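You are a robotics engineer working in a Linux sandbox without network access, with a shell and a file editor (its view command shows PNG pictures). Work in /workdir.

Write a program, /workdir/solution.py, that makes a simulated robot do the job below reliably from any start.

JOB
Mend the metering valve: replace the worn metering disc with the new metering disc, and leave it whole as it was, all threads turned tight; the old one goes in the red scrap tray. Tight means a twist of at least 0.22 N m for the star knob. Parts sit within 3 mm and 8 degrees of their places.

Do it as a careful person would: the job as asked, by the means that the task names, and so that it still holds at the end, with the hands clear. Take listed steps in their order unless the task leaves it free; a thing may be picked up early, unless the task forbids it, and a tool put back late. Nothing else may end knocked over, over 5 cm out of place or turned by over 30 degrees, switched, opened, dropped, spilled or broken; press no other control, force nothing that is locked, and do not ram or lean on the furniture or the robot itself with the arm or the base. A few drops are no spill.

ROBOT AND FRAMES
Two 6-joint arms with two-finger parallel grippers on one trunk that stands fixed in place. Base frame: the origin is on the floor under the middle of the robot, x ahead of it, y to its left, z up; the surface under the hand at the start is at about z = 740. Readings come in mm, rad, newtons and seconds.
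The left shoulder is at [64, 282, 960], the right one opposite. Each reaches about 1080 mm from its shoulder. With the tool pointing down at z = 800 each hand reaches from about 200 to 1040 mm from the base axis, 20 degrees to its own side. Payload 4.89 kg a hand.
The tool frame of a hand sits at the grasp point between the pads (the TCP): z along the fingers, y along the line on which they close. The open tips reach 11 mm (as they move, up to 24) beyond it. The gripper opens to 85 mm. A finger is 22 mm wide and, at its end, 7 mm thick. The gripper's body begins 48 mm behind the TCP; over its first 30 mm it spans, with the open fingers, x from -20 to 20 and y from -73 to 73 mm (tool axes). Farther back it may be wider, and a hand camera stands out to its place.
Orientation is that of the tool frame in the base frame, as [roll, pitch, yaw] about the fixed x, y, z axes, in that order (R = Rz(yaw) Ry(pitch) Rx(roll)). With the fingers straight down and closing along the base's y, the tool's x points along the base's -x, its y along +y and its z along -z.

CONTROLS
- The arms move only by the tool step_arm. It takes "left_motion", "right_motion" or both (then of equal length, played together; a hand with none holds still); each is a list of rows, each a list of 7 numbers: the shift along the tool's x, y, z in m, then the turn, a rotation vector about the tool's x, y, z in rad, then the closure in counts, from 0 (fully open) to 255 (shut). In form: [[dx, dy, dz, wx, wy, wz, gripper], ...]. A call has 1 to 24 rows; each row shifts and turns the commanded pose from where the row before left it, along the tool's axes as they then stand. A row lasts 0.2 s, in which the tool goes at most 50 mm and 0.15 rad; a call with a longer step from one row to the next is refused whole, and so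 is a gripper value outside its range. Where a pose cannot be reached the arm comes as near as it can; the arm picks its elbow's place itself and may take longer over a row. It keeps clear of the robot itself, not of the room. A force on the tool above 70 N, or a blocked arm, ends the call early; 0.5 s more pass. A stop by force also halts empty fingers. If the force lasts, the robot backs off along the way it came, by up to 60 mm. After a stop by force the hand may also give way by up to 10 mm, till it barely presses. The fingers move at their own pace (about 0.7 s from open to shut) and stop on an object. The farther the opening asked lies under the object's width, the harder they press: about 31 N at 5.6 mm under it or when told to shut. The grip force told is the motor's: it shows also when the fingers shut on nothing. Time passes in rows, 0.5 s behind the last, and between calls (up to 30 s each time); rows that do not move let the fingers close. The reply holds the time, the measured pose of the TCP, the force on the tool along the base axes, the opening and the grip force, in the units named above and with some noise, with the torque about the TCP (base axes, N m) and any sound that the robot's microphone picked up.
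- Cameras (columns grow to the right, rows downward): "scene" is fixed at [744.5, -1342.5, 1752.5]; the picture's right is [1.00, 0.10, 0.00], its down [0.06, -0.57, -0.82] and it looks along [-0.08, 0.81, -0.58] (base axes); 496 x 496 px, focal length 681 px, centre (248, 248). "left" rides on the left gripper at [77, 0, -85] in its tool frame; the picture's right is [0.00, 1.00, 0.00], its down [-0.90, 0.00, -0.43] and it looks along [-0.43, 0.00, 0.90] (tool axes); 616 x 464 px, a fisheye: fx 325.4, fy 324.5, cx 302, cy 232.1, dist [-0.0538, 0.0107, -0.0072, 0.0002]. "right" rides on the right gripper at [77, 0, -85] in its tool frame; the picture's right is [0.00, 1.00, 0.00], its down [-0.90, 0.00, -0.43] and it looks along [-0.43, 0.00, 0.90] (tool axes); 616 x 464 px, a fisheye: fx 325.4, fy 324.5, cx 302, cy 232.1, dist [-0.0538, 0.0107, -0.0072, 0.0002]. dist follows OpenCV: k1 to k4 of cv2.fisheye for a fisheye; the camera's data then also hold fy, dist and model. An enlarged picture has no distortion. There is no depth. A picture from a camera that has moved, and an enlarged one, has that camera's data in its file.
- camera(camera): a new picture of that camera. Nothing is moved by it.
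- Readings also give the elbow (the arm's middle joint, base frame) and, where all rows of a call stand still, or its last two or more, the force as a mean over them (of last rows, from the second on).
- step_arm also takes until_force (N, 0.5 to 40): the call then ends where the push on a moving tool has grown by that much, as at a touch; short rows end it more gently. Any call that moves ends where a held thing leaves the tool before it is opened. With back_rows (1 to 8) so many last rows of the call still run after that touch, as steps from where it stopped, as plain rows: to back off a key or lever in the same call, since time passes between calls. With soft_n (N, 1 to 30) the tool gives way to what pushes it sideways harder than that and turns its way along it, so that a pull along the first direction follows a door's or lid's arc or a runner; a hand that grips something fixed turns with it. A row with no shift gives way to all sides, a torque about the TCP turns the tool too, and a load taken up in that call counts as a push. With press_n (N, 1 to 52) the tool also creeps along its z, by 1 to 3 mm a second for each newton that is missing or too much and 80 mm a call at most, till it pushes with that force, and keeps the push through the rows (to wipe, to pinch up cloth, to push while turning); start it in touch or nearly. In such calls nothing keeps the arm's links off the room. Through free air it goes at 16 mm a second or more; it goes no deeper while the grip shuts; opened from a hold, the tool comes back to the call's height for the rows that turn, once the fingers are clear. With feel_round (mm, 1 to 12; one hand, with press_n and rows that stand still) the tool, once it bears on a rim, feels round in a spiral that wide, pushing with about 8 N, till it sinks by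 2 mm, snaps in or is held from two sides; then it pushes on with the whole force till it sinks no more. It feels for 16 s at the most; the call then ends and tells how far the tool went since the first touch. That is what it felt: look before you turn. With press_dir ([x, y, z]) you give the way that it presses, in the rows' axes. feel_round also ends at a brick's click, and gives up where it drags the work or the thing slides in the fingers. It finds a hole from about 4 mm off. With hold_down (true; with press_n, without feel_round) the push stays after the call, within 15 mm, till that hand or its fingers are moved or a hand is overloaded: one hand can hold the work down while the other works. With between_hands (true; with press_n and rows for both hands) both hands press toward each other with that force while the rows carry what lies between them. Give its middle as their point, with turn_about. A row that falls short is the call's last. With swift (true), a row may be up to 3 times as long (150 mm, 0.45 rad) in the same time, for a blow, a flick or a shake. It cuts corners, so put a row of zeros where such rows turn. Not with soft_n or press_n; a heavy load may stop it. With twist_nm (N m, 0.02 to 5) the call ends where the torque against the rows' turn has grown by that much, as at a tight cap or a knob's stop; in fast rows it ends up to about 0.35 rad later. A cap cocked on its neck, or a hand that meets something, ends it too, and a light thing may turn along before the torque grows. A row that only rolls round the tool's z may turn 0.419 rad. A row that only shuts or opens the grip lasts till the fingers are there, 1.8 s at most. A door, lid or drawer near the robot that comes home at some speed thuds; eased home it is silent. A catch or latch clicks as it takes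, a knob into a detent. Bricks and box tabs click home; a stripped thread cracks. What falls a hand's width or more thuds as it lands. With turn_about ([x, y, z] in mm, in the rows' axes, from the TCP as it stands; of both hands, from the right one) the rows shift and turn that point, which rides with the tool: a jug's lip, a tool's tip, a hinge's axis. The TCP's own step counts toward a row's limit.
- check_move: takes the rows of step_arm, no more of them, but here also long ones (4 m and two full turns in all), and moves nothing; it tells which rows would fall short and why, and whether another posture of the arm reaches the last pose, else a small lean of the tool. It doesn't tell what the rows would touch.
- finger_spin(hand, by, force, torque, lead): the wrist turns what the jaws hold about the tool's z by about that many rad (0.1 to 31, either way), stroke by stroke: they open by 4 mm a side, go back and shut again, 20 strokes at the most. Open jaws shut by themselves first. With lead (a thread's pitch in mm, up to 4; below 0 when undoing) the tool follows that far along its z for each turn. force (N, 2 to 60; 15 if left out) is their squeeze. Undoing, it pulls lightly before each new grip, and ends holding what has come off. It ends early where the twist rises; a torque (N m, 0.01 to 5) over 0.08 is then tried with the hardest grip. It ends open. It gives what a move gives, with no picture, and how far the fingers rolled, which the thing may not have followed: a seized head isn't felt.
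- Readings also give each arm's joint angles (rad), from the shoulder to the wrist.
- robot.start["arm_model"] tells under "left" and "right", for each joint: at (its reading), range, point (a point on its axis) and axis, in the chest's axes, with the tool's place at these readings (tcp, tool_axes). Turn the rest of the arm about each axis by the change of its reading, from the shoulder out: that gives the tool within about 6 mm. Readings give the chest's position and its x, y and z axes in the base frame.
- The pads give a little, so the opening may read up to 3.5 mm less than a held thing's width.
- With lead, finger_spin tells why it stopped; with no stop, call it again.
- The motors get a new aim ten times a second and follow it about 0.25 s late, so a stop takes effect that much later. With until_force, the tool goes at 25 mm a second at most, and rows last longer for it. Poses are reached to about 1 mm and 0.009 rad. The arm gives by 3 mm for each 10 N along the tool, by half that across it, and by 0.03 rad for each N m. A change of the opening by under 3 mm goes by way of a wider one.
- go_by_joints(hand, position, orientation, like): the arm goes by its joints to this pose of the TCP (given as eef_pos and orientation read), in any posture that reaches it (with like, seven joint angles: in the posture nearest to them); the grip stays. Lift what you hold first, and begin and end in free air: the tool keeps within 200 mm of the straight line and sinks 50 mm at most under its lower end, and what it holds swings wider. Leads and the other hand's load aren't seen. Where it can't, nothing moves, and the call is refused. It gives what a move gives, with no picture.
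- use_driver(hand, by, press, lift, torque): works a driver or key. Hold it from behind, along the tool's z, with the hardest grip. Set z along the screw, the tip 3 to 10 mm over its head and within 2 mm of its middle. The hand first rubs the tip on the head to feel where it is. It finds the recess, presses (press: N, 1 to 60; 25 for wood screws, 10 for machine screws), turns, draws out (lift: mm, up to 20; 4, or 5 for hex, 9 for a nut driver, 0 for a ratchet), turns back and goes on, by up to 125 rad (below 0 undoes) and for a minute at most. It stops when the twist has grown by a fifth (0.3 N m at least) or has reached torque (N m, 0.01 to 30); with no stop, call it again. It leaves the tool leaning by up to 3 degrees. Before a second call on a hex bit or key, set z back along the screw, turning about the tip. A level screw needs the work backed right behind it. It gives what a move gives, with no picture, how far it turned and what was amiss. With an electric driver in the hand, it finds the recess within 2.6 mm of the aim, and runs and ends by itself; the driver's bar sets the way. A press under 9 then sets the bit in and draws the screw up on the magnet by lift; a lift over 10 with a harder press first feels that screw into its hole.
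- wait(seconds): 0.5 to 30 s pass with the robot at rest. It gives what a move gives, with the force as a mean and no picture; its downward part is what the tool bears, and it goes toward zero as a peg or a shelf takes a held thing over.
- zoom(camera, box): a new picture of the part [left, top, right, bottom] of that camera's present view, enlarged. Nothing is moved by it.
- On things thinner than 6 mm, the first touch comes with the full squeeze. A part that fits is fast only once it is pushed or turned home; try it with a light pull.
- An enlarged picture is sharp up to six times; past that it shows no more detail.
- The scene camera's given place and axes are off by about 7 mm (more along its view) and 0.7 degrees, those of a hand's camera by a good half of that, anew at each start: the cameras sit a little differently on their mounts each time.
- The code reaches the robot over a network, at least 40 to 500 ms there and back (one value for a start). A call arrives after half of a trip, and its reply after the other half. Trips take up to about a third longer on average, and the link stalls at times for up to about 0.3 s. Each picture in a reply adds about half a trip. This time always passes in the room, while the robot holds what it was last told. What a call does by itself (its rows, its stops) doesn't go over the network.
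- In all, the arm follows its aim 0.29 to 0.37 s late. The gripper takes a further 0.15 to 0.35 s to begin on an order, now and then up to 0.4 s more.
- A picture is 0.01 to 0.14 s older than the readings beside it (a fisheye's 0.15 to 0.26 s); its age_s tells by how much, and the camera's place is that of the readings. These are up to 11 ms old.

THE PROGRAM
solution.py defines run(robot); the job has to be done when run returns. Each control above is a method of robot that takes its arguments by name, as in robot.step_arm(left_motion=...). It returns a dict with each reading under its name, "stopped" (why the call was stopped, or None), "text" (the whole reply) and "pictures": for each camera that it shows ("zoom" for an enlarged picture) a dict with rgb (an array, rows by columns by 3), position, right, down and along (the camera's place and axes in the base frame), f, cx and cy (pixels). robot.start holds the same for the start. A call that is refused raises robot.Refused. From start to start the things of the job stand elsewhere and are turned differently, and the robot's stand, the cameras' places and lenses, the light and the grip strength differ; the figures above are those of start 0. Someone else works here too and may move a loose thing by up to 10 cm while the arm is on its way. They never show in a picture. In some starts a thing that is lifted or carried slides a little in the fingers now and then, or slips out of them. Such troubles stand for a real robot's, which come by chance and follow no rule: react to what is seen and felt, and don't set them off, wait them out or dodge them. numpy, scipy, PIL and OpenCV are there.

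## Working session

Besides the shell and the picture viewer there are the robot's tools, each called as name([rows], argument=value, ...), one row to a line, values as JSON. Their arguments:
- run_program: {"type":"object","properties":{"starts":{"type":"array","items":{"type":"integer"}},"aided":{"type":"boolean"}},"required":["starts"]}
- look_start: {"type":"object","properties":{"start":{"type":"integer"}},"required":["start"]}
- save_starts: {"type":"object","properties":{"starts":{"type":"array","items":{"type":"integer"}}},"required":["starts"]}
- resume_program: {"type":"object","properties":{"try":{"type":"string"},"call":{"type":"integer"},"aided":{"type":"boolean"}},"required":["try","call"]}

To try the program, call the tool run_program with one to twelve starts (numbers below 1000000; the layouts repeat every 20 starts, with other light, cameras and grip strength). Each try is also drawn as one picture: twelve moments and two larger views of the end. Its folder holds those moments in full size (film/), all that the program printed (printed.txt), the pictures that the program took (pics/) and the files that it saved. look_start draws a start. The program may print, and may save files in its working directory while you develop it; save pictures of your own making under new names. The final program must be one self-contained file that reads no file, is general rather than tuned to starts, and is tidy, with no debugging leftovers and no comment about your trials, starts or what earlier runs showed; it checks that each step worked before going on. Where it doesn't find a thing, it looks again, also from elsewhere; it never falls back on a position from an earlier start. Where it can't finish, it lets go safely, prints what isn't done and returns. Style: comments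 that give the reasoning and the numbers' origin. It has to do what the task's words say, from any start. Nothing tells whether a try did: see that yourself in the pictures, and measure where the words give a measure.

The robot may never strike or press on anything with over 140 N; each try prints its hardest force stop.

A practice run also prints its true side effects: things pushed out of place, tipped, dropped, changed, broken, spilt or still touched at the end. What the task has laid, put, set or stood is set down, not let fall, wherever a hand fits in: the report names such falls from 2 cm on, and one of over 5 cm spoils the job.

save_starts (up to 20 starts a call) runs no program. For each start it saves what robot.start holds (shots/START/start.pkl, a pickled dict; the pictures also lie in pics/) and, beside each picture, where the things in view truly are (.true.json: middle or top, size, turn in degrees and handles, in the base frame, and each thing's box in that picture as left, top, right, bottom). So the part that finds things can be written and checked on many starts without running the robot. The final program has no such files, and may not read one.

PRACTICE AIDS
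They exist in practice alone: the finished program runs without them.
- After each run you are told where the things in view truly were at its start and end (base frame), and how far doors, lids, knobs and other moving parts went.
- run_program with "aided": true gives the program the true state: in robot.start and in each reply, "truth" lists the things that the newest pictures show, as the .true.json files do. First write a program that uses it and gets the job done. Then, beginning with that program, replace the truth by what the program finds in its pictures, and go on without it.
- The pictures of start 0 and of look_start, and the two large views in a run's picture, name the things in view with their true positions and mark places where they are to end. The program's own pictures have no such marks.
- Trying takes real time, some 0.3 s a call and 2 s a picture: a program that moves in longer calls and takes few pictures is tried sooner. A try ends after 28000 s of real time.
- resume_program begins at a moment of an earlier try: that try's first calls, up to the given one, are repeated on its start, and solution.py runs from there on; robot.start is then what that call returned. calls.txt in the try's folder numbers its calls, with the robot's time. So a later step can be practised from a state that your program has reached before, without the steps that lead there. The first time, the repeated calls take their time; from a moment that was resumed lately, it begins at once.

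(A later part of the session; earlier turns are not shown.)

run_program(starts=[0,1,2,4,5,6,7,8,9,10,11,12], aided=true)

```text
start 0: the program ran to its end; ended at 77 s after 47 calls; force stops 0; side effects: none; picture: runs/011_start0/film.png
truly, at the start (base frame, mm): new metering disc middle [628.0, 136.0, 756.0], turned -163.0 degrees; valve cover middle [606.0, 12.0, 804.0], turned -45.0 degrees; star knob middle [601.0, 7.0, 827.0], turned -45.0 degrees; scrap top [727.0, -131.0, 744.0], turned -64.0 degrees; valve leaflet middle [835.0, 194.0, 873.0], turned -51.0 degrees; red scrap tray middle [727.0, -131.0, 751.0], turned -64.0 degrees; address label middle [983.0, -304.0, 815.0], turned -45.0 degrees; door lever middle [573.0, 731.0, 1021.0], turned to -0.0 degrees (shut 0.0, open 40.0)
truly, at the end (base frame, mm): new metering disc middle [415.0, 106.0, 756.0], turned -158.0 degrees; valve cover middle [606.0, 12.0, 804.0], turned -45.0 degrees; star knob middle [601.0, 7.0, 827.0], turned -45.0 degrees; scrap top [727.0, -131.0, 744.0], turned -64.0 degrees; red scrap tray middle [727.0, -131.0, 751.0], turned -64.0 degrees; address label middle [983.0, -304.0, 815.0], turned -45.0 degrees; valve leaflet middle [835.0, 194.0, 873.0], turned -51.0 degrees
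truly, parts that move: door lever turns from 0 (shut) to 40 (open) degrees: -0 at the start, -0 to -0 on the way, -0 at the end
5.] w 25.9 30.9 []
up20 26.3 z 800.2 disc [706.0, 106.0, 775.0] -157.0 0 rel [-0.  0. 25.] w 25.9 30.8 []
up120 28.1 z 898.5 disc [704.0, 106.0, 873.0] -157.0 0 rel [-0.  0. 25.] w 25.9 30.8 []
valve 30.2 z 901.9 disc [601.0, 7.0, 877.0] -157.0 0 rel [ 0.  0. 25.] w 25.9 31.4 []
spot 33.0 z 900.5 disc [439.0, 94.0, 756.0] -157.0 0 rel [ -7. -24. 145.] w 0.1 23.2 ['heard: thud']
stopped stopped in row 1 (left hand): the held thing left the tool; the commanded pose is now the measured one
down 33.8 z 901.2 disc [439.0, 94.0, 756.0] -157.0 0 rel [ -7. -24. 145.] w 0.1 23.4 ['stopped in row 1 (left hand): the held thing left the tool; the commanded pose is now the measured one']
free 36.9 z 961.0 disc [439.0, 94.0, 756.0] -157.0 0 rel [ -7. -24. 205.] w 62.2 0.1 []
over 38.3 z 899.3 disc [439.0, 94.0, 756.0] -157.0 0 rel [  0.   0. 143.] w 62.2 0.0 []
over 39.9 z 828.9 disc [439.0, 94.0, 756.0] -157.0 0 rel [-0.  0. 73.] w 62.2 0.1 []
at 41.6 z 781.9 disc [439.0, 94.0, 756.0] -157.0 0 rel [ 0. -1. 26.] w 62.2 0.1 []
grip 43.4 z 782.0 disc [438.0, 95.0, 756.0] -157.0 0 rel [ 0.  0. 26.] w 25.6 31.0 []
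up20 44.7 z 800.4 disc [438.0, 92.0, 774.0] -157.0 0 rel [ 1. -0. 26.] w 25.6 31.0 []
up120 46.5 z 900.4 disc [440.0, 93.0, 874.0] -157.0 0 rel [ 1.  0. 26.] w 25.6 30.6 []
valve 49.0 z 899.4 disc [599.0, 7.0, 873.0] -157.0 0 rel [ 1. -0. 26.] w 25.6 30.9 []
spot 51.4 z 899.7 disc [480.0, -85.0, 874.0] -157.0 0 rel [ 1.  0. 26.] w 25.6 30.9 []
down 53.4 z 783.0 disc [481.0, -84.0, 757.0] -157.0 0 rel [ 1.  0. 26.] w 25.6 30.7 []
free 56.5 z 843.5 disc [481.0, -84.0, 756.0] -157.0 0 rel [ 1.  0. 88.] w 62.1 0.1 []
over 57.8 z 899.6 disc [481.0, -84.0, 756.0] -157.0 0 rel [ -1.  -1. 144.] w 62.1 0.1 []
over 59.4 z 828.8 disc [481.0, -84.0, 756.0] -157.0 0 rel [ 1.  1. 73.] w 62.1 0.0 []
at 61.2 z 782.5 disc [481.0, -84.0, 756.0] -157.0 0 rel [ 0.  1. 27.] w 62.1 0.0 []
grip 63.1 z 782.5 disc [482.0, -85.0, 756.0] -157.0 0 rel [ 0. -0. 27.] w 25.7 30.7 []
up20 64.5 z 799.6 disc [481.0, -85.0, 773.0] -157.0 0 rel [ 0. -0. 27.] w 25.7 30.5 []
up120 66.4 z 899.9 disc [479.0, -87.0, 874.0] -157.0 0 rel [ 1.  0. 26.] w 25.7 30.6 []
valve 68.8 z 900.7 disc [601.0, 7.0, 874.0] -158.0 0 rel [-0. -0. 27.] w 25.7 30.9 []
spot 71.5 z 899.8 disc [418.0, 107.0, 873.0] -158.0 0 rel [-0.  0. 27.] w 25.7 30.7 []
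down 73.5 z 784.7 disc [415.0, 106.0, 758.0] -158.0 0 rel [ 0.  0. 27.] w 25.7 30.9 []
free 76.6 z 844.4 disc [415.0, 106.0, 756.0] -158.0 0 rel [ 1. -1. 88.] w 61.9 0.1 []

start 1: the program ran to its end; ended at 78 s after 47 calls; force stops 0; side effects: none; picture: runs/011_start1/film.png
truly, at the start (base frame, mm): new metering disc middle [524.0, 140.0, 756.0], turned 166.0 degrees; valve cover middle [606.0, 12.0, 804.0], turned -45.0 degrees; star knob middle [601.0, 7.0, 827.0], turned -45.0 degrees; scrap top [766.0, -94.0, 744.0], turned -70.0 degrees; valve leaflet middle [781.0, 183.0, 873.0], turned -46.0 degrees; red scrap tray middle [766.0, -94.0, 751.0], turned -70.0 degrees
truly, at the end (base frame, mm): new metering disc middle [418.0, 105.0, 756.0], turned 158.0 degrees; valve cover middle [606.0, 12.0, 804.0], turned -45.0 degrees; star knob middle [601.0, 7.0, 827.0], turned -45.0 degrees; scrap top [766.0, -94.0, 744.0], turned -70.0 degrees; valve leaflet middle [781.0, 183.0, 873.0], turned -46.0 degrees; red scrap tray middle [766.0, -94.0, 751.0], turned -70.0 degrees
w 61.8 0.1 []
at 20.2 z 779.4 disc [525.0, 136.0, 756.0] 157.0 0 rel [-0. -0. 23.] w 61.8 0.1 []
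grip 22.2 z 779.5 disc [525.0, 136.0, 756.0] 157.0 0 rel [-0. -0. 24.] w 25.9 24.9 []
up20 23.7 z 799.7 disc [526.0, 137.0, 776.0] 157.0 0 rel [-1. -1. 24.] w 25.9 25.1 []
up120 25.7 z 900.4 disc [525.0, 138.0, 877.0] 157.0 0 rel [-0. -0. 23.] w 25.9 24.6 []
valve 28.1 z 898.9 disc [602.0, 7.0, 876.0] 157.0 0 rel [-1.  0. 23.] w 25.9 24.5 []
spot 30.9 z 901.2 disc [418.0, 105.0, 878.0] 157.0 0 rel [-1. -0. 23.] w 25.9 24.9 []
down 32.8 z 781.4 disc [419.0, 107.0, 758.0] 157.0 0 rel [-1. -0. 23.] w 25.9 24.5 []
free 36.0 z 841.5 disc [419.0, 107.0, 756.0] 157.0 0 rel [-1. -1. 85.] w 62.3 0.2 []
over 37.3 z 900.7 disc [419.0, 107.0, 756.0] 157.0 0 rel [ -0.   2. 145.] w 62.3 0.1 []
over 38.9 z 830.7 disc [384.0, 162.0, 756.0] 158.0 0 rel [-15.  61.  75.] w 62.3 0.0 []
over 40.3 z 827.9 disc [383.0, 164.0, 756.0] 158.0 0 rel [-0.  5. 72.] w 62.3 0.1 []
at 42.0 z 782.0 disc [383.0, 164.0, 756.0] 158.0 0 rel [-1.  1. 26.] w 62.3 0.0 []
grip 44.0 z 782.0 disc [384.0, 163.0, 756.0] 158.0 0 rel [-1. -0. 26.] w 25.6 24.3 []
up20 45.4 z 800.7 disc [385.0, 164.0, 774.0] 158.0 0 rel [-1.  0. 27.] w 25.6 25.4 []
up120 47.1 z 899.9 disc [385.0, 165.0, 874.0] 158.0 0 rel [-1. -0. 26.] w 25.6 25.1 []
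valve 50.3 z 899.1 disc [601.0, 4.0, 873.0] 158.0 0 rel [-0.  0. 26.] w 25.6 24.9 []
spot 52.5 z 900.7 disc [484.0, -83.0, 875.0] 158.0 0 rel [-1. -0. 26.] w 25.6 24.4 []
down 54.5 z 783.6 disc [478.0, -85.0, 758.0] 158.0 0 rel [-1.  0. 26.] w 25.6 25.1 []
free 57.4 z 843.4 disc [478.0, -85.0, 756.0] 158.0 0 rel [ 1.  1. 87.] w 62.7 0.0 []
over 58.8 z 900.6 disc [478.0, -85.0, 756.0] 158.0 0 rel [ -1.   0. 145.] w 62.7 0.1 []
over 60.3 z 830.1 disc [478.0, -85.0, 756.0] 158.0 0 rel [ 1.  0. 74.] w 62.7 0.1 []
at 62.1 z 779.1 disc [478.0, -85.0, 756.0] 158.0 0 rel [-0. -0. 23.] w 62.7 0.1 []
grip 64.1 z 779.2 disc [478.0, -85.0, 756.0] 158.0 0 rel [-0. -0. 23.] w 25.6 24.9 []
up20 65.6 z 800.4 disc [478.0, -85.0, 777.0] 158.0 0 rel [-0. -0. 23.] w 25.6 24.7 []
up120 67.4 z 899.1 disc [476.0, -85.0, 876.0] 158.0 0 rel [-0.  1. 23.] w 25.6 24.9 []
valve 69.8 z 899.6 disc [603.0, 7.0, 877.0] 158.0 0 rel [-0. -0. 23.] w 25.6 24.7 []
spot 72.5 z 900.4 disc [418.0, 106.0, 877.0] 158.0 0 rel [-0. -0. 23.] w 25.6 24.5 []
down 74.5 z 783.4 disc [418.0, 105.0, 760.0] 158.0 0 rel [-0. -1. 23.] w 25.6 24.5 []
free 77.6 z 842.4 disc [418.0, 105.0, 756.0] 158.0 0 rel [-1. -1. 86.] w 62.4 0.0 []

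start 2: the program ran to its end; ended at 26 s after 15 calls; force stops 0; side effects: none; picture: runs/011_start2/film.png
truly, at the start (base frame, mm): new metering disc middle [475.0, 144.0, 756.0], turned 0.0 degrees; valve cover middle [606.0, 12.0, 804.0], turned -45.0 degrees; star knob middle [601.0, 7.0, 827.0], turned -45.0 degrees; scrap top [728.0, -130.0, 744.0], turned -61.0 degrees; valve leaflet middle [818.0, 147.0, 873.0], turned -53.0 degrees; red scrap tray middle [728.0, -130.0, 751.0], turned -61.0 degrees
truly, at the end (base frame, mm): new metering disc middle [530.0, -49.0, 761.0], turned 1.0 degrees; valve cover middle [606.0, 12.0, 804.0], turned -45.0 degrees; star knob middle [601.0, 7.0, 827.0], turned -45.0 degrees; scrap top [728.0, -130.0, 744.0], turned -61.0 degrees; red scrap tray middle [728.0, -130.0, 751.0], turned -61.0 degrees; valve leaflet middle [818.0, 147.0, 873.0], turned -53.0 degrees
start 0.0 z 1122.9 disc [475.0, 144.0, 756.0] 0.0 0 rel [ 132. -112.  367.] w 85.3 0.2 []
over 2.5 z 900.0 disc [475.0, 144.0, 756.0] 0.0 0 rel [ -0.  -0. 144.] w 62.4 0.0 []
over 4.7 z 829.9 disc [475.0, 144.0, 756.0] 0.0 0 rel [ 1. -1. 74.] w 62.4 0.0 []
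at 6.8 z 781.2 disc [475.0, 144.0, 756.0] 0.0 0 rel [-1.  1. 25.] w 62.4 0.1 []
grip 9.0 z 781.3 disc [476.0, 143.0, 756.0] 0.0 0 rel [-1. -0. 25.] w 28.1 30.5 []
up20 10.7 z 799.4 disc [475.0, 145.0, 774.0] 0.0 0 rel [-1. -0. 25.] w 28.1 31.0 []
up120 13.0 z 900.4 disc [475.0, 144.0, 875.0] 0.0 0 rel [-0. -0. 25.] w 28.1 30.9 []
valve 15.9 z 901.6 disc [601.0, 8.0, 876.0] 0.0 0 rel [-1. -0. 26.] w 28.1 31.1 []
spot 17.9 z 900.7 disc [533.0, -44.0, 876.0] 0.0 0 rel [-1.  0. 25.] w 28.1 31.0 []
down 19.2 z 899.5 disc [533.0, -44.0, 874.0] 0.0 0 rel [-0. -0. 26.] w 28.1 30.8 []
free 22.9 z 959.7 disc [530.0, -49.0, 761.0] 1.0 10 rel [  5.  -1. 199.] w 62.0 0.1 []
over 24.1 z 945.4 disc [530.0, -49.0, 761.0] 1.0 10 rel [  4.  -1. 184.] w 62.0 0.0 []
over 25.9 z 944.1 disc [530.0, -49.0, 761.0] 1.0 10 rel [  4.  -1. 183.] w 62.0 0.0 []
TILTED

start 4: the program ran to its end; ended at 86 s after 46 calls; force stops 0; side effects: none; picture: runs/011_start4/film.png
truly, at the start (base frame, mm): new metering disc middle [427.0, 166.0, 756.0], turned 132.0 degrees; valve cover middle [488.0, 30.0, 804.0], turned -90.0 degrees; star knob middle [480.0, 30.0, 827.0], turned -90.0 degrees; scrap top [424.0, -164.0, 744.0], turned -96.0 degrees; red scrap tray middle [424.0, -164.0, 751.0], turned -96.0 degrees; address label middle [531.0, -460.0, 815.0], turned -90.0 degrees; valve leaflet middle [771.0, -16.0, 873.0], turned -87.0 degrees; label feeder middle [576.0, -460.0, 777.0], turned -90.0 degrees; door lever middle [972.0, 561.0, 1021.0], turned to -0.0 degrees (shut 0.0, open 40.0)
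truly, at the end (base frame, mm): new metering disc middle [418.0, 231.0, 756.0], turned 113.0 degrees; valve cover middle [488.0, 30.0, 804.0], turned -90.0 degrees; star knob middle [480.0, 30.0, 827.0], turned -90.0 degrees; scrap top [424.0, -164.0, 744.0], turned -96.0 degrees; red scrap tray middle [424.0, -164.0, 751.0], turned -96.0 degrees; address label middle [531.0, -460.0, 815.0], turned -90.0 degrees; valve leaflet middle [771.0, -16.0, 873.0], turned -87.0 degrees; label feeder middle [576.0, -460.0, 777.0], turned -90.0 degrees
truly, parts that move: door lever turns from 0 (shut) to 40 (open) degrees: -0 at the start, -0 to -0 on the way, -0 at the end
0, 49.0, 756.0] 132.0 0 rel [ 0. -1. 75.] w 61.9 0.0 []
at 28.6 z 780.4 disc [329.0, 49.0, 756.0] 132.0 0 rel [ 0.  2. 24.] w 61.9 0.0 []
grip 30.7 z 780.6 disc [329.0, 47.0, 756.0] 132.0 0 rel [ 0.  0. 25.] w 28.0 30.1 []
up20 32.3 z 799.6 disc [328.0, 49.0, 775.0] 131.0 0 rel [ 1.  0. 25.] w 28.0 30.0 []
up120 34.5 z 899.4 disc [327.0, 49.0, 875.0] 131.0 0 rel [ 1. -0. 24.] w 28.0 29.6 []
stopped stopped in row 7 (left hand): the held thing left the tool; the commanded pose is now the measured one
valve 36.7 z 902.6 disc [346.0, 46.0, 756.0] 107.0 0 rel [ 95.  13. 146.] w 0.0 19.7 ['heard: thud', 'stopped in row 7 (left hand): the held thing left the tool; the commanded pose is now the measured one']
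free 40.9 z 963.3 disc [346.0, 46.0, 756.0] 107.0 0 rel [ 95.  13. 207.] w 62.0 0.1 []
over 42.7 z 899.1 disc [346.0, 46.0, 756.0] 107.0 0 rel [ -3.  -3. 143.] w 62.0 0.1 []
over 44.8 z 829.1 disc [346.0, 46.0, 756.0] 107.0 0 rel [ 1.  2. 73.] w 62.0 0.1 []
at 46.7 z 782.5 disc [346.0, 46.0, 756.0] 107.0 0 rel [ 1.  0. 26.] w 62.0 0.1 []
grip 48.7 z 782.5 disc [346.0, 46.0, 756.0] 107.0 0 rel [ 1.  0. 26.] w 26.7 29.6 []
up20 50.3 z 799.9 disc [345.0, 46.0, 773.0] 107.0 0 rel [ 1.  0. 27.] w 26.7 29.3 []
up120 52.5 z 900.5 disc [345.0, 45.0, 874.0] 107.0 0 rel [ 1.  0. 27.] w 26.7 29.9 []
valve 54.9 z 898.3 disc [478.0, 30.0, 872.0] 107.0 0 rel [ 1. -0. 26.] w 26.7 29.9 []
spot 57.3 z 901.4 disc [330.0, 49.0, 875.0] 107.0 0 rel [ 1.  0. 26.] w 26.7 29.1 []
down 59.5 z 782.2 disc [331.0, 50.0, 756.0] 112.0 0 rel [ 1.  0. 26.] w 25.9 30.2 []
free 63.5 z 842.0 disc [331.0, 50.0, 756.0] 112.0 0 rel [ 0. -1. 86.] w 61.7 0.1 []
over 65.1 z 902.1 disc [331.0, 50.0, 756.0] 112.0 0 rel [  0.  -1. 146.] w 61.7 0.1 []
over 67.2 z 829.9 disc [331.0, 50.0, 756.0] 112.0 0 rel [-1.  1. 74.] w 61.7 0.0 []
at 69.1 z 780.5 disc [331.0, 50.0, 756.0] 112.0 0 rel [ 0. -1. 24.] w 61.7 0.1 []
grip 71.1 z 780.7 disc [331.0, 51.0, 756.0] 113.0 0 rel [-0.  0. 25.] w 26.2 30.0 []
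up20 72.7 z 798.8 disc [331.0, 50.0, 774.0] 113.0 0 rel [-1.  0. 25.] w 26.2 29.8 []
up120 74.9 z 899.5 disc [332.0, 51.0, 875.0] 113.0 0 rel [-0.  0. 25.] w 26.2 29.3 []
valve 77.3 z 898.2 disc [480.0, 31.0, 874.0] 113.0 0 rel [-1.  0. 24.] w 26.2 30.0 []
spot 80.3 z 902.0 disc [420.0, 228.0, 877.0] 113.0 0 rel [-0. -0. 25.] w 26.2 30.2 []
down 82.5 z 783.7 disc [418.0, 231.0, 759.0] 113.0 0 rel [-0. -0. 25.] w 26.2 30.0 []
free 85.9 z 843.0 disc [418.0, 231.0, 756.0] 113.0 0 rel [ 2. -1. 87.] w 62.1 0.0 []

start 5: the program ran to its end; ended at 75 s after 44 calls; force stops 0; side effects: none; picture: runs/011_start5/film.png
truly, at the start (base frame, mm): new metering disc middle [374.0, 206.0, 756.0], turned -107.0 degrees; valve cover middle [488.0, 30.0, 804.0], turned -90.0 degrees; star knob middle [480.0, 30.0, 827.0], turned -90.0 degrees; scrap top [414.0, -177.0, 744.0], turned -57.0 degrees; address label middle [531.0, -460.0, 815.0], turned -90.0 degrees; label feeder middle [576.0, -460.0, 777.0], turned -90.0 degrees; red scrap tray middle [414.0, -177.0, 751.0], turned -57.0 degrees; valve leaflet middle [737.0, 37.0, 873.0], turned -75.0 degrees
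truly, at the end (base frame, mm): new metering disc middle [423.0, 231.0, 756.0], turned -113.0 degrees; valve cover middle [488.0, 30.0, 804.0], turned -90.0 degrees; star knob middle [480.0, 30.0, 827.0], turned -90.0 degrees; scrap top [414.0, -177.0, 744.0], turned -57.0 degrees; address label middle [531.0, -460.0, 815.0], turned -90.0 degrees; label feeder middle [576.0, -460.0, 777.0], turned -90.0 degrees; red scrap tray middle [414.0, -177.0, 751.0], turned -57.0 degrees; valve leaflet middle [737.0, 37.0, 873.0], turned -75.0 degrees
c [329.0, 48.0, 756.0] -112.0 0 rel [-1. -3. 23.] w 62.1 0.0 []
grip 29.1 z 779.4 disc [329.0, 51.0, 756.0] -112.0 0 rel [-1.  0. 23.] w 25.6 42.8 []
up20 30.8 z 799.6 disc [330.0, 49.0, 776.0] -112.0 0 rel [-1.  0. 24.] w 25.6 42.5 []
up120 32.8 z 899.7 disc [330.0, 48.0, 876.0] -112.0 0 rel [-2. -0. 24.] w 25.6 42.7 []
valve 35.4 z 899.8 disc [482.0, 30.0, 876.0] -112.0 0 rel [-1.  0. 24.] w 25.6 42.5 []
spot 38.3 z 900.9 disc [424.0, 228.0, 877.0] -112.0 0 rel [-2.  0. 24.] w 25.6 42.9 []
down 40.5 z 783.2 disc [421.0, 233.0, 759.0] -112.0 0 rel [-2.  0. 24.] w 25.6 42.2 []
free 43.8 z 842.6 disc [421.0, 233.0, 756.0] -112.0 0 rel [-1.  1. 87.] w 62.1 0.1 []
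over 45.3 z 900.3 disc [421.0, 233.0, 756.0] -112.0 0 rel [  0.   1. 144.] w 62.1 0.1 []
over 47.0 z 828.8 disc [421.0, 233.0, 756.0] -112.0 0 rel [-2. -1. 73.] w 62.1 0.0 []
at 48.8 z 780.8 disc [421.0, 233.0, 756.0] -112.0 0 rel [ 3. -1. 25.] w 62.1 0.0 []
grip 50.6 z 780.8 disc [421.0, 234.0, 756.0] -113.0 0 rel [ 3.  0. 25.] w 25.5 42.5 []
up20 52.0 z 800.2 disc [422.0, 232.0, 756.0] -114.0 0 rel [-1. -1. 44.] w 0.0 23.7 []
stopped stopped in row 1 (left hand): the held thing left the tool; the commanded pose is now the measured one
up120 52.9 z 800.0 disc [422.0, 232.0, 756.0] -114.0 0 rel [-1. -1. 44.] w 0.0 27.2 ['stopped in row 1 (left hand): the held thing left the tool; the commanded pose is now the measured one']
valve 55.9 z 898.3 disc [422.0, 232.0, 756.0] -114.0 0 rel [ 58. 201. 142.] w 0.0 27.2 []
free 59.2 z 957.6 disc [422.0, 232.0, 756.0] -114.0 0 rel [ 60. 203. 201.] w 61.6 0.0 []
over 61.3 z 902.8 disc [422.0, 232.0, 756.0] -114.0 0 rel [ -1.  -3. 147.] w 61.6 0.1 []
over 63.0 z 829.9 disc [422.0, 232.0, 756.0] -114.0 0 rel [-2.  1. 74.] w 61.6 0.1 []
at 64.8 z 780.3 disc [422.0, 232.0, 756.0] -114.0 0 rel [ 1.  0. 24.] w 61.6 0.1 []
grip 66.8 z 780.3 disc [422.0, 232.0, 756.0] -114.0 0 rel [ 1.  0. 24.] w 26.0 42.9 []
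up20 68.2 z 800.5 disc [422.0, 232.0, 776.0] -114.0 0 rel [-0. -0. 25.] w 26.0 42.5 []
up120 70.1 z 900.4 disc [423.0, 231.0, 756.0] -113.0 0 rel [  1.   1. 144.] w 0.0 34.1 []
stopped stopped in row 1 (left hand): the held thing left the tool; the commanded pose is now the measured one
valve 70.9 z 900.3 disc [423.0, 231.0, 756.0] -113.0 0 rel [  1.   2. 144.] w 0.0 34.2 ['stopped in row 1 (left hand): the held thing left the tool; the commanded pose is now the measured one']
free 74.5 z 960.1 disc [423.0, 231.0, 756.0] -113.0 0 rel [  1.   2. 204.] w 61.4 0.1 []

start 6: the program ran to its end; ended at 90 s after 48 calls; force stops 0; side effects: none; picture: runs/011_start6/film.png
truly, at the start (base frame, mm): new metering disc middle [618.0, 138.0, 756.0], turned 52.0 degrees; valve cover middle [488.0, 30.0, 804.0], turned -90.0 degrees; star knob middle [480.0, 30.0, 827.0], turned -90.0 degrees; scrap top [408.0, -117.0, 744.0], turned -108.0 degrees; address label middle [531.0, -460.0, 815.0], turned -90.0 degrees; label feeder middle [576.0, -460.0, 777.0], turned -90.0 degrees; valve leaflet middle [781.0, 53.0, 873.0], turned -91.0 degrees; red scrap tray middle [408.0, -117.0, 751.0], turned -108.0 degrees
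truly, at the end (base frame, mm): new metering disc middle [421.0, 231.0, 756.0], turned 59.0 degrees; valve cover middle [488.0, 30.0, 804.0], turned -90.0 degrees; star knob middle [480.0, 30.0, 827.0], turned -90.0 degrees; scrap top [408.0, -117.0, 744.0], turned -108.0 degrees; address label middle [531.0, -460.0, 815.0], turned -90.0 degrees; label feeder middle [576.0, -460.0, 777.0], turned -90.0 degrees; red scrap tray middle [408.0, -117.0, 751.0], turned -108.0 degrees; valve leaflet middle [781.0, 53.0, 873.0], turned -91.0 degrees
, 52.0, 756.0] 53.0 0 rel [  1.   1. 144.] w 61.6 0.1 []
over 26.3 z 829.4 disc [331.0, 52.0, 756.0] 53.0 0 rel [ 1. -0. 73.] w 61.6 0.0 []
at 28.2 z 781.8 disc [331.0, 52.0, 756.0] 53.0 0 rel [-2.  1. 26.] w 61.6 0.0 []
grip 30.2 z 782.0 disc [331.0, 51.0, 756.0] 53.0 0 rel [-1.  0. 26.] w 27.7 43.9 []
up20 31.8 z 800.2 disc [333.0, 52.0, 774.0] 53.0 0 rel [-2. -0. 26.] w 27.7 44.1 []
up120 33.7 z 899.5 disc [333.0, 51.0, 873.0] 56.0 0 rel [-2. -0. 27.] w 27.7 43.9 []
valve 36.3 z 900.1 disc [482.0, 32.0, 874.0] 56.0 0 rel [-1.  0. 26.] w 27.7 44.6 []
spot 39.2 z 900.8 disc [422.0, 228.0, 875.0] 56.0 0 rel [-2.  1. 26.] w 27.7 44.0 []
down 41.4 z 782.0 disc [422.0, 232.0, 756.0] 56.0 0 rel [-3. -0. 26.] w 26.9 43.7 []
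free 44.9 z 842.0 disc [422.0, 232.0, 756.0] 56.0 0 rel [-2.  1. 86.] w 62.4 0.0 []
over 46.4 z 900.1 disc [422.0, 232.0, 756.0] 56.0 0 rel [ -2.   1. 144.] w 62.4 0.1 []
over 48.5 z 830.6 disc [422.0, 232.0, 756.0] 56.0 0 rel [-0. -1. 75.] w 62.4 0.2 []
at 50.5 z 779.9 disc [422.0, 232.0, 756.0] 56.0 0 rel [ 1.  0. 24.] w 62.4 0.1 []
grip 52.6 z 780.1 disc [422.0, 232.0, 756.0] 56.0 0 rel [ 1.  0. 24.] w 27.6 44.0 []
up20 54.2 z 799.6 disc [421.0, 233.0, 775.0] 56.0 0 rel [ 1.  0. 25.] w 27.6 44.0 []
up120 56.4 z 900.0 disc [420.0, 231.0, 876.0] 56.0 0 rel [ 2. -0. 24.] w 27.6 43.5 []
valve 59.3 z 899.0 disc [477.0, 29.0, 875.0] 56.0 0 rel [ 1. -0. 24.] w 27.6 44.4 []
spot 61.7 z 901.1 disc [330.0, 51.0, 877.0] 56.0 0 rel [ 1. -0. 24.] w 27.6 43.9 []
down 63.8 z 782.0 disc [330.0, 52.0, 758.0] 56.0 0 rel [ 1.  0. 24.] w 27.6 44.0 []
free 67.3 z 843.4 disc [330.0, 52.0, 756.0] 57.0 0 rel [ 2.  2. 87.] w 62.5 0.1 []
over 68.8 z 900.9 disc [330.0, 52.0, 756.0] 57.0 0 rel [ -1.   1. 145.] w 62.5 0.0 []
over 71.0 z 829.6 disc [330.0, 52.0, 756.0] 57.0 0 rel [-0. -0. 74.] w 62.5 0.0 []
at 72.9 z 779.3 disc [330.0, 52.0, 756.0] 57.0 0 rel [-1. -0. 23.] w 62.5 0.1 []
grip 74.8 z 779.5 disc [330.0, 52.0, 756.0] 57.0 0 rel [-1. -0. 23.] w 27.2 43.8 []
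up20 76.6 z 800.6 disc [332.0, 51.0, 777.0] 57.0 0 rel [-2. -0. 24.] w 27.2 43.0 []
up120 78.6 z 900.4 disc [330.0, 52.0, 877.0] 57.0 0 rel [-1. -0. 23.] w 27.2 43.8 []
valve 81.1 z 900.3 disc [483.0, 30.0, 877.0] 57.0 0 rel [-2.  1. 23.] w 27.2 43.9 []
spot 84.1 z 900.2 disc [421.0, 230.0, 877.0] 57.0 0 rel [-1.  0. 23.] w 27.2 43.8 []
down 86.2 z 782.6 disc [421.0, 231.0, 759.0] 57.0 0 rel [-1.  0. 24.] w 27.2 44.0 []
free 89.7 z 844.1 disc [421.0, 231.0, 756.0] 59.0 0 rel [-1.  1. 88.] w 62.0 0.1 []

start 7: the program ran to its end; ended at 80 s after 48 calls; force stops 0; side effects: none; picture: runs/011_start7/film.png
truly, at the start (base frame, mm): new metering disc middle [531.0, 181.0, 756.0], turned -135.0 degrees; valve cover middle [438.0, -20.0, 804.0], turned -90.0 degrees; star knob middle [430.0, -20.0, 827.0], turned -90.0 degrees; scrap top [452.0, -193.0, 744.0], turned -67.0 degrees; valve leaflet middle [679.0, -112.0, 873.0], turned -82.0 degrees; red scrap tray middle [452.0, -193.0, 751.0], turned -67.0 degrees; address label middle [481.0, -510.0, 815.0], turned -90.0 degrees; label feeder middle [526.0, -510.0, 777.0], turned -90.0 degrees; door lever middle [922.0, 511.0, 1021.0], turned to -0.0 degrees (shut 0.0, open 40.0)
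truly, at the end (base frame, mm): new metering disc middle [370.0, 181.0, 756.0], turned -136.0 degrees; valve cover middle [438.0, -20.0, 804.0], turned -90.0 degrees; star knob middle [430.0, -20.0, 827.0], turned -90.0 degrees; scrap top [452.0, -193.0, 744.0], turned -67.0 degrees; valve leaflet middle [679.0, -112.0, 873.0], turned -82.0 degrees; red scrap tray middle [452.0, -193.0, 751.0], turned -67.0 degrees; address label middle [481.0, -510.0, 815.0], turned -90.0 degrees; label feeder middle [526.0, -510.0, 777.0], turned -90.0 degrees
truly, parts that move: door lever turns from 0 (shut) to 40 (open) degrees: -0 at the start, -0 to -0 on the way, -0 at the end
9 0.0 []
over 23.5 z 830.1 disc [276.0, 1.0, 756.0] -135.0 0 rel [ 2.  1. 74.] w 61.9 0.1 []
at 25.2 z 780.2 disc [276.0, 1.0, 756.0] -135.0 0 rel [-1.  1. 24.] w 61.9 0.0 []
grip 27.2 z 780.4 disc [276.0, 0.0, 756.0] -135.0 0 rel [-1. -0. 24.] w 27.8 34.8 []
up20 28.5 z 799.7 disc [278.0, 2.0, 775.0] -135.0 0 rel [-2. -1. 25.] w 27.8 34.9 []
up120 30.5 z 899.6 disc [278.0, 1.0, 875.0] -135.0 0 rel [-2. -0. 25.] w 27.8 34.8 []
valve 32.9 z 900.5 disc [432.0, -20.0, 876.0] -135.0 0 rel [-2.  0. 25.] w 27.8 34.6 []
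spot 35.6 z 899.9 disc [373.0, 181.0, 875.0] -135.0 0 rel [-2.  1. 25.] w 27.8 35.2 []
down 37.5 z 783.4 disc [371.0, 181.0, 759.0] -135.0 0 rel [-1.  0. 24.] w 27.8 35.2 []
free 40.6 z 844.2 disc [371.0, 181.0, 756.0] -135.0 0 rel [-1.  1. 88.] w 62.2 0.0 []
over 42.0 z 899.6 disc [371.0, 181.0, 756.0] -135.0 0 rel [ -1.  -1. 144.] w 62.2 0.1 []
over 43.5 z 829.0 disc [371.0, 181.0, 756.0] -135.0 0 rel [ 1. -0. 73.] w 62.2 0.0 []
at 45.3 z 781.7 disc [371.0, 181.0, 756.0] -135.0 0 rel [-1. -0. 26.] w 62.2 0.0 []
grip 47.0 z 781.8 disc [371.0, 181.0, 756.0] -135.0 0 rel [-1. -0. 26.] w 27.9 34.8 []
up20 48.4 z 799.6 disc [372.0, 181.0, 774.0] -135.0 0 rel [-1.  0. 26.] w 27.9 35.2 []
up120 50.3 z 902.2 disc [371.0, 180.0, 876.0] -135.0 0 rel [-1.  0. 26.] w 27.9 35.0 []
valve 53.0 z 897.1 disc [432.0, -21.0, 871.0] -135.0 0 rel [-1. -0. 26.] w 27.9 35.3 []
spot 55.6 z 901.2 disc [282.0, 0.0, 875.0] -135.0 0 rel [-1. -0. 26.] w 27.9 34.3 []
down 57.5 z 782.7 disc [281.0, 0.0, 757.0] -135.0 0 rel [-1. -0. 26.] w 27.9 34.5 []
free 60.6 z 843.6 disc [281.0, 0.0, 756.0] -136.0 0 rel [-1. -1. 88.] w 61.9 0.1 []
over 61.9 z 898.9 disc [281.0, 0.0, 756.0] -136.0 0 rel [ -1.   1. 143.] w 61.9 0.0 []
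over 63.5 z 830.7 disc [281.0, 0.0, 756.0] -136.0 0 rel [ 2. -0. 75.] w 61.9 0.1 []
at 65.2 z 780.9 disc [281.0, 0.0, 756.0] -136.0 0 rel [-1.  0. 25.] w 61.9 0.0 []
grip 67.0 z 781.0 disc [281.0, -1.0, 756.0] -136.0 0 rel [-1. -1. 25.] w 27.9 35.7 []
up20 68.3 z 800.4 disc [283.0, 0.0, 775.0] -136.0 0 rel [-1.  0. 25.] w 27.9 34.9 []
up120 70.0 z 899.9 disc [282.0, 0.0, 875.0] -136.0 0 rel [-1. -0. 25.] w 27.9 35.0 []
valve 72.4 z 899.8 disc [432.0, -19.0, 875.0] -136.0 0 rel [-1.  0. 25.] w 27.9 34.4 []
spot 75.2 z 899.2 disc [369.0, 178.0, 874.0] -136.0 0 rel [-1. -0. 25.] w 27.9 35.3 []
down 77.1 z 784.5 disc [370.0, 181.0, 760.0] -136.0 0 rel [-1. -0. 24.] w 27.9 34.6 []
free 80.0 z 844.4 disc [370.0, 181.0, 756.0] -136.0 0 rel [-1. -0. 88.] w 61.9 0.1 []

start 8: the program ran to its end; ended at 68 s after 42 calls; force stops 0; side effects: none; picture: runs/011_start8/film.png
truly, at the start (base frame, mm): new metering disc middle [434.0, 22.0, 756.0], turned 28.0 degrees; valve cover middle [606.0, 83.0, 804.0], turned -45.0 degrees; star knob middle [601.0, 78.0, 827.0], turned -45.0 degrees; scrap top [643.0, -113.0, 744.0], turned -11.0 degrees; valve leaflet middle [809.0, 262.0, 873.0], turned -42.0 degrees; red scrap tray middle [643.0, -113.0, 751.0], turned -11.0 degrees
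truly, at the end (base frame, mm): new metering disc middle [416.0, 176.0, 756.0], turned 22.0 degrees; valve cover middle [606.0, 83.0, 804.0], turned -45.0 degrees; star knob middle [601.0, 78.0, 827.0], turned -45.0 degrees; scrap top [643.0, -113.0, 744.0], turned -11.0 degrees; red scrap tray middle [643.0, -113.0, 751.0], turned -11.0 degrees; valve leaflet middle [809.0, 262.0, 873.0], turned -42.0 degrees
56.0] 23.0 0 rel [ 0.  1. 73.] w 61.7 0.0 []
at 22.0 z 781.8 disc [507.0, 44.0, 756.0] 23.0 0 rel [-1.  0. 26.] w 61.7 0.1 []
grip 24.0 z 782.0 disc [507.0, 44.0, 756.0] 23.0 0 rel [-0.  0. 26.] w 25.7 31.9 []
up20 25.4 z 801.6 disc [507.0, 42.0, 756.0] 23.0 0 rel [-0. -2. 46.] w 0.0 12.5 []
stopped stopped in row 1 (left hand): the held thing left the tool; the commanded pose is now the measured one
up120 26.3 z 801.4 disc [507.0, 42.0, 756.0] 23.0 0 rel [-0. -2. 45.] w 0.0 25.8 ['stopped in row 1 (left hand): the held thing left the tool; the commanded pose is now the measured one']
valve 28.5 z 900.3 disc [507.0, 42.0, 756.0] 23.0 0 rel [ 91.  43. 145.] w 0.0 25.6 []
free 31.8 z 959.0 disc [507.0, 42.0, 756.0] 23.0 0 rel [ 90.  41. 204.] w 61.9 0.2 []
over 33.4 z 900.9 disc [507.0, 42.0, 756.0] 23.0 0 rel [ -2.   1. 145.] w 61.9 0.0 []
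over 35.1 z 831.8 disc [507.0, 42.0, 756.0] 23.0 0 rel [ 1. -1. 76.] w 61.9 0.0 []
at 36.9 z 779.9 disc [507.0, 42.0, 756.0] 23.0 0 rel [-0. -0. 24.] w 61.9 0.1 []
grip 38.9 z 780.0 disc [507.0, 42.0, 756.0] 23.0 0 rel [-0. -0. 24.] w 26.4 32.1 []
up20 40.4 z 798.5 disc [508.0, 43.0, 774.0] 23.0 0 rel [-0.  1. 25.] w 26.4 31.5 []
stopped stopped in row 6 (left hand): the held thing left the tool; the commanded pose is now the measured one
up120 42.7 z 900.8 disc [507.0, 42.0, 756.0] 23.0 0 rel [  0.  -1. 145.] w 0.0 25.6 ['stopped in row 6 (left hand): the held thing left the tool; the commanded pose is now the measured one']
valve 44.6 z 899.6 disc [507.0, 42.0, 756.0] 23.0 0 rel [ 92.  42. 144.] w 0.0 25.0 []
free 48.0 z 960.4 disc [507.0, 42.0, 756.0] 23.0 0 rel [ 94.  41. 204.] w 61.8 0.1 []
over 49.6 z 899.9 disc [507.0, 42.0, 756.0] 23.0 0 rel [ -1.  -1. 144.] w 61.8 0.0 []
over 51.3 z 828.4 disc [507.0, 42.0, 756.0] 23.0 0 rel [-3. -0. 72.] w 61.8 0.1 []
at 53.0 z 782.7 disc [507.0, 42.0, 756.0] 23.0 0 rel [ 2. -1. 27.] w 61.8 0.0 []
grip 55.0 z 782.7 disc [507.0, 43.0, 756.0] 23.0 0 rel [ 1. -0. 27.] w 26.3 31.6 []
up20 56.4 z 799.9 disc [506.0, 41.0, 773.0] 23.0 0 rel [ 1.  0. 27.] w 26.3 32.1 []
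up120 58.4 z 899.5 disc [506.0, 41.0, 873.0] 23.0 0 rel [ 1. -1. 26.] w 26.3 31.8 []
valve 60.4 z 900.5 disc [601.0, 77.0, 874.0] 23.0 0 rel [ 1.  0. 27.] w 26.3 31.8 []
spot 63.1 z 897.5 disc [418.0, 176.0, 871.0] 23.0 0 rel [ 1. -0. 26.] w 26.3 32.4 []
down 65.1 z 784.4 disc [416.0, 176.0, 758.0] 23.0 0 rel [ 1.  0. 26.] w 26.3 31.7 []
free 68.3 z 844.4 disc [416.0, 176.0, 756.0] 22.0 0 rel [-0.  1. 88.] w 62.1 0.1 []

start 9: the program ran to its end; ended at 84 s after 48 calls; force stops 0; side effects: none; picture: runs/011_start9/film.png
truly, at the start (base frame, mm): new metering disc middle [409.0, 118.0, 756.0], turned 139.0 degrees; valve cover middle [606.0, 83.0, 804.0], turned -45.0 degrees; star knob middle [601.0, 78.0, 827.0], turned -45.0 degrees; scrap top [720.0, -70.0, 744.0], turned -41.0 degrees; valve leaflet middle [757.0, 328.0, 873.0], turned -34.0 degrees; red scrap tray middle [720.0, -70.0, 751.0], turned -41.0 degrees
truly, at the end (base frame, mm): new metering disc middle [416.0, 176.0, 756.0], turned 147.0 degrees; valve cover middle [606.0, 83.0, 804.0], turned -45.0 degrees; star knob middle [601.0, 78.0, 827.0], turned -45.0 degrees; scrap top [720.0, -70.0, 744.0], turned -41.0 degrees; valve leaflet middle [757.0, 328.0, 873.0], turned -34.0 degrees; red scrap tray middle [720.0, -70.0, 751.0], turned -41.0 degrees
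w 62.1 0.0 []
over 24.4 z 830.3 disc [481.0, -13.0, 756.0] 139.0 0 rel [ 1. -0. 74.] w 62.1 0.0 []
at 26.2 z 778.6 disc [481.0, -13.0, 756.0] 139.0 0 rel [-1. -1. 23.] w 62.1 0.0 []
grip 28.2 z 778.7 disc [480.0, -12.0, 756.0] 139.0 0 rel [-1.  0. 23.] w 28.2 32.0 []
up20 29.9 z 800.1 disc [482.0, -12.0, 777.0] 139.0 0 rel [-1. -0. 23.] w 28.2 31.7 []
up120 31.7 z 899.6 disc [479.0, -11.0, 877.0] 139.0 0 rel [-0.  0. 23.] w 28.2 32.0 []
valve 34.1 z 901.9 disc [602.0, 77.0, 879.0] 139.0 0 rel [-0.  0. 23.] w 28.2 31.9 []
spot 37.0 z 898.4 disc [419.0, 177.0, 876.0] 139.0 0 rel [-1.  0. 22.] w 28.2 31.9 []
down 39.0 z 782.8 disc [418.0, 179.0, 760.0] 139.0 0 rel [-1.  0. 23.] w 28.2 31.8 []
free 42.2 z 844.2 disc [417.0, 179.0, 756.0] 140.0 0 rel [ 1.  0. 88.] w 62.1 0.1 []
over 43.6 z 899.9 disc [417.0, 179.0, 756.0] 140.0 0 rel [ -0.  -0. 144.] w 62.1 0.1 []
over 45.3 z 831.1 disc [417.0, 179.0, 756.0] 140.0 0 rel [-1. -1. 75.] w 62.1 0.0 []
at 47.1 z 780.2 disc [417.0, 179.0, 756.0] 140.0 0 rel [ 1.  2. 24.] w 62.1 0.0 []
grip 48.9 z 780.2 disc [418.0, 178.0, 756.0] 140.0 0 rel [ 1.  0. 24.] w 28.2 31.4 []
up20 50.3 z 799.3 disc [416.0, 178.0, 775.0] 140.0 0 rel [ 1. -0. 24.] w 28.2 32.0 []
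up120 52.3 z 899.2 disc [416.0, 178.0, 875.0] 140.0 0 rel [ 1.  0. 24.] w 28.2 31.5 []
valve 55.2 z 900.4 disc [600.0, 78.0, 876.0] 140.0 0 rel [ 1.  0. 24.] w 28.2 31.6 []
spot 57.6 z 902.0 disc [479.0, -15.0, 878.0] 140.0 0 rel [ 1. -0. 24.] w 27.5 31.8 []
down 59.6 z 781.5 disc [482.0, -13.0, 757.0] 140.0 0 rel [ 1. -0. 24.] w 27.5 32.3 []
free 62.9 z 841.0 disc [482.0, -13.0, 756.0] 140.0 0 rel [ 1.  1. 85.] w 62.1 0.1 []
over 64.3 z 901.6 disc [482.0, -13.0, 756.0] 140.0 0 rel [ -1.   1. 146.] w 62.1 0.0 []
over 66.0 z 829.4 disc [482.0, -13.0, 756.0] 140.0 0 rel [-1. -1. 73.] w 62.1 0.0 []
at 67.8 z 781.2 disc [482.0, -13.0, 756.0] 140.0 0 rel [ 2. -1. 25.] w 62.1 0.0 []
grip 69.8 z 781.5 disc [481.0, -12.0, 756.0] 141.0 0 rel [ 2.  0. 26.] w 27.7 31.7 []
up20 71.2 z 799.6 disc [480.0, -14.0, 774.0] 141.0 0 rel [ 2.  0. 26.] w 27.7 31.8 []
up120 73.2 z 900.5 disc [481.0, -14.0, 875.0] 141.0 0 rel [ 2.  0. 26.] w 27.7 31.8 []
valve 75.5 z 899.9 disc [599.0, 75.0, 874.0] 141.0 0 rel [ 2. -0. 26.] w 27.7 31.4 []
spot 78.3 z 898.2 disc [417.0, 178.0, 873.0] 146.0 0 rel [ 2.  0. 25.] w 27.7 31.6 []
down 80.4 z 783.2 disc [416.0, 176.0, 758.0] 146.0 0 rel [ 2. -0. 25.] w 27.7 32.0 []
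free 83.6 z 843.9 disc [416.0, 176.0, 756.0] 147.0 0 rel [ 0.  1. 88.] w 61.6 0.1 []

start 10: the program ran to its end; ended at 84 s after 48 calls; force stops 0; side effects: none; picture: runs/011_start10/film.png
truly, at the start (base frame, mm): new metering disc middle [613.0, 182.0, 756.0], turned 111.0 degrees; valve cover middle [488.0, 30.0, 804.0], turned -90.0 degrees; star knob middle [480.0, 30.0, 827.0], turned -90.0 degrees; scrap top [400.0, -172.0, 744.0], turned -94.0 degrees; valve leaflet middle [694.0, -100.0, 873.0], turned -93.0 degrees; address label middle [531.0, -460.0, 815.0], turned -90.0 degrees; label feeder middle [576.0, -460.0, 777.0], turned -90.0 degrees; door lever middle [972.0, 561.0, 1021.0], turned to -0.0 degrees (shut 0.0, open 40.0); red scrap tray middle [400.0, -172.0, 751.0], turned -94.0 degrees
truly, at the end (base frame, mm): new metering disc middle [420.0, 230.0, 756.0], turned 113.0 degrees; valve cover middle [488.0, 30.0, 804.0], turned -90.0 degrees; star knob middle [480.0, 30.0, 827.0], turned -90.0 degrees; scrap top [400.0, -172.0, 744.0], turned -94.0 degrees; valve leaflet middle [694.0, -100.0, 873.0], turned -93.0 degrees; address label middle [531.0, -460.0, 815.0], turned -90.0 degrees; label feeder middle [576.0, -460.0, 777.0], turned -90.0 degrees; red scrap tray middle [400.0, -172.0, 751.0], turned -94.0 degrees
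truly, parts that move: door lever turns from 0 (shut) to 40 (open) degrees: -0 at the start, -0 to -0 on the way, -0 at the end
3.   1. 146.] w 62.7 0.0 []
over 24.6 z 831.3 disc [332.0, 49.0, 756.0] 113.0 0 rel [-3. -1. 75.] w 62.7 0.0 []
at 26.4 z 781.7 disc [332.0, 49.0, 756.0] 113.0 0 rel [-2.  2. 26.] w 62.7 0.1 []
grip 28.4 z 781.9 disc [332.0, 47.0, 756.0] 112.0 0 rel [-2.  0. 26.] w 25.9 27.1 []
up20 29.9 z 798.6 disc [335.0, 50.0, 773.0] 112.0 0 rel [-2.  1. 26.] w 25.9 27.1 []
up120 31.9 z 901.1 disc [336.0, 49.0, 875.0] 112.0 0 rel [-2. -0. 26.] w 25.9 26.2 []
valve 34.1 z 900.6 disc [484.0, 29.0, 875.0] 112.0 0 rel [-1. -0. 26.] w 25.9 26.9 []
spot 36.9 z 899.3 disc [420.0, 229.0, 873.0] 112.0 0 rel [-2. -0. 26.] w 25.9 27.4 []
down 39.0 z 784.5 disc [423.0, 233.0, 758.0] 112.0 0 rel [-2.  0. 26.] w 25.9 26.8 []
free 42.2 z 843.0 disc [423.0, 233.0, 756.0] 112.0 0 rel [-4.  1. 87.] w 62.4 0.0 []
over 43.6 z 899.5 disc [423.0, 233.0, 756.0] 112.0 0 rel [ -2.   2. 143.] w 62.4 0.1 []
over 45.4 z 830.8 disc [423.0, 233.0, 756.0] 112.0 0 rel [ 2. -2. 75.] w 62.1 0.0 []
at 47.2 z 780.2 disc [423.0, 233.0, 756.0] 112.0 0 rel [ 1.  2. 24.] w 62.1 0.0 []
grip 49.2 z 780.4 disc [423.0, 231.0, 756.0] 112.0 0 rel [ 1. -0. 24.] w 25.9 26.8 []
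up20 50.6 z 799.4 disc [423.0, 233.0, 775.0] 112.0 0 rel [ 1. -0. 24.] w 25.9 26.9 []
up120 52.6 z 901.9 disc [420.0, 233.0, 878.0] 112.0 0 rel [ 0. -0. 24.] w 25.9 27.1 []
valve 55.5 z 899.9 disc [483.0, 31.0, 875.0] 112.0 0 rel [ 1.  0. 25.] w 25.9 26.3 []
spot 57.9 z 900.6 disc [329.0, 48.0, 876.0] 112.0 0 rel [ 0. -0. 25.] w 25.9 27.0 []
down 59.9 z 782.5 disc [330.0, 51.0, 758.0] 112.0 0 rel [ 1. -0. 25.] w 25.9 26.3 []
free 63.1 z 842.9 disc [330.0, 51.0, 756.0] 112.0 0 rel [-1.  2. 87.] w 62.3 0.0 []
over 64.6 z 900.8 disc [330.0, 51.0, 756.0] 112.0 0 rel [  1.  -0. 145.] w 62.3 0.1 []
over 66.3 z 831.2 disc [330.0, 51.0, 756.0] 112.0 0 rel [-2.  2. 75.] w 62.1 0.0 []
at 68.1 z 779.4 disc [330.0, 51.0, 756.0] 112.0 0 rel [ 1. -2. 23.] w 62.1 0.1 []
grip 70.0 z 779.5 disc [330.0, 53.0, 756.0] 113.0 0 rel [ 1.  0. 23.] w 26.1 26.8 []
up20 71.6 z 799.1 disc [329.0, 51.0, 775.0] 113.0 0 rel [ 1. -0. 24.] w 26.1 26.5 []
up120 73.6 z 899.1 disc [330.0, 51.0, 875.0] 113.0 0 rel [ 1.  0. 24.] w 26.1 26.8 []
valve 76.0 z 900.3 disc [479.0, 31.0, 877.0] 113.0 0 rel [ 1. -0. 23.] w 25.6 26.5 []
spot 78.8 z 899.8 disc [419.0, 230.0, 876.0] 113.0 0 rel [ 1. -0. 24.] w 25.6 27.6 []
down 80.8 z 784.0 disc [420.0, 230.0, 760.0] 113.0 0 rel [ 1. -0. 24.] w 25.6 26.6 []
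free 84.1 z 845.5 disc [420.0, 230.0, 756.0] 113.0 0 rel [ 2.  0. 90.] w 62.3 0.0 []

start 11: the program ran to its end; ended at 78 s after 48 calls; force stops 0; side effects: none; picture: runs/011_start11/film.png
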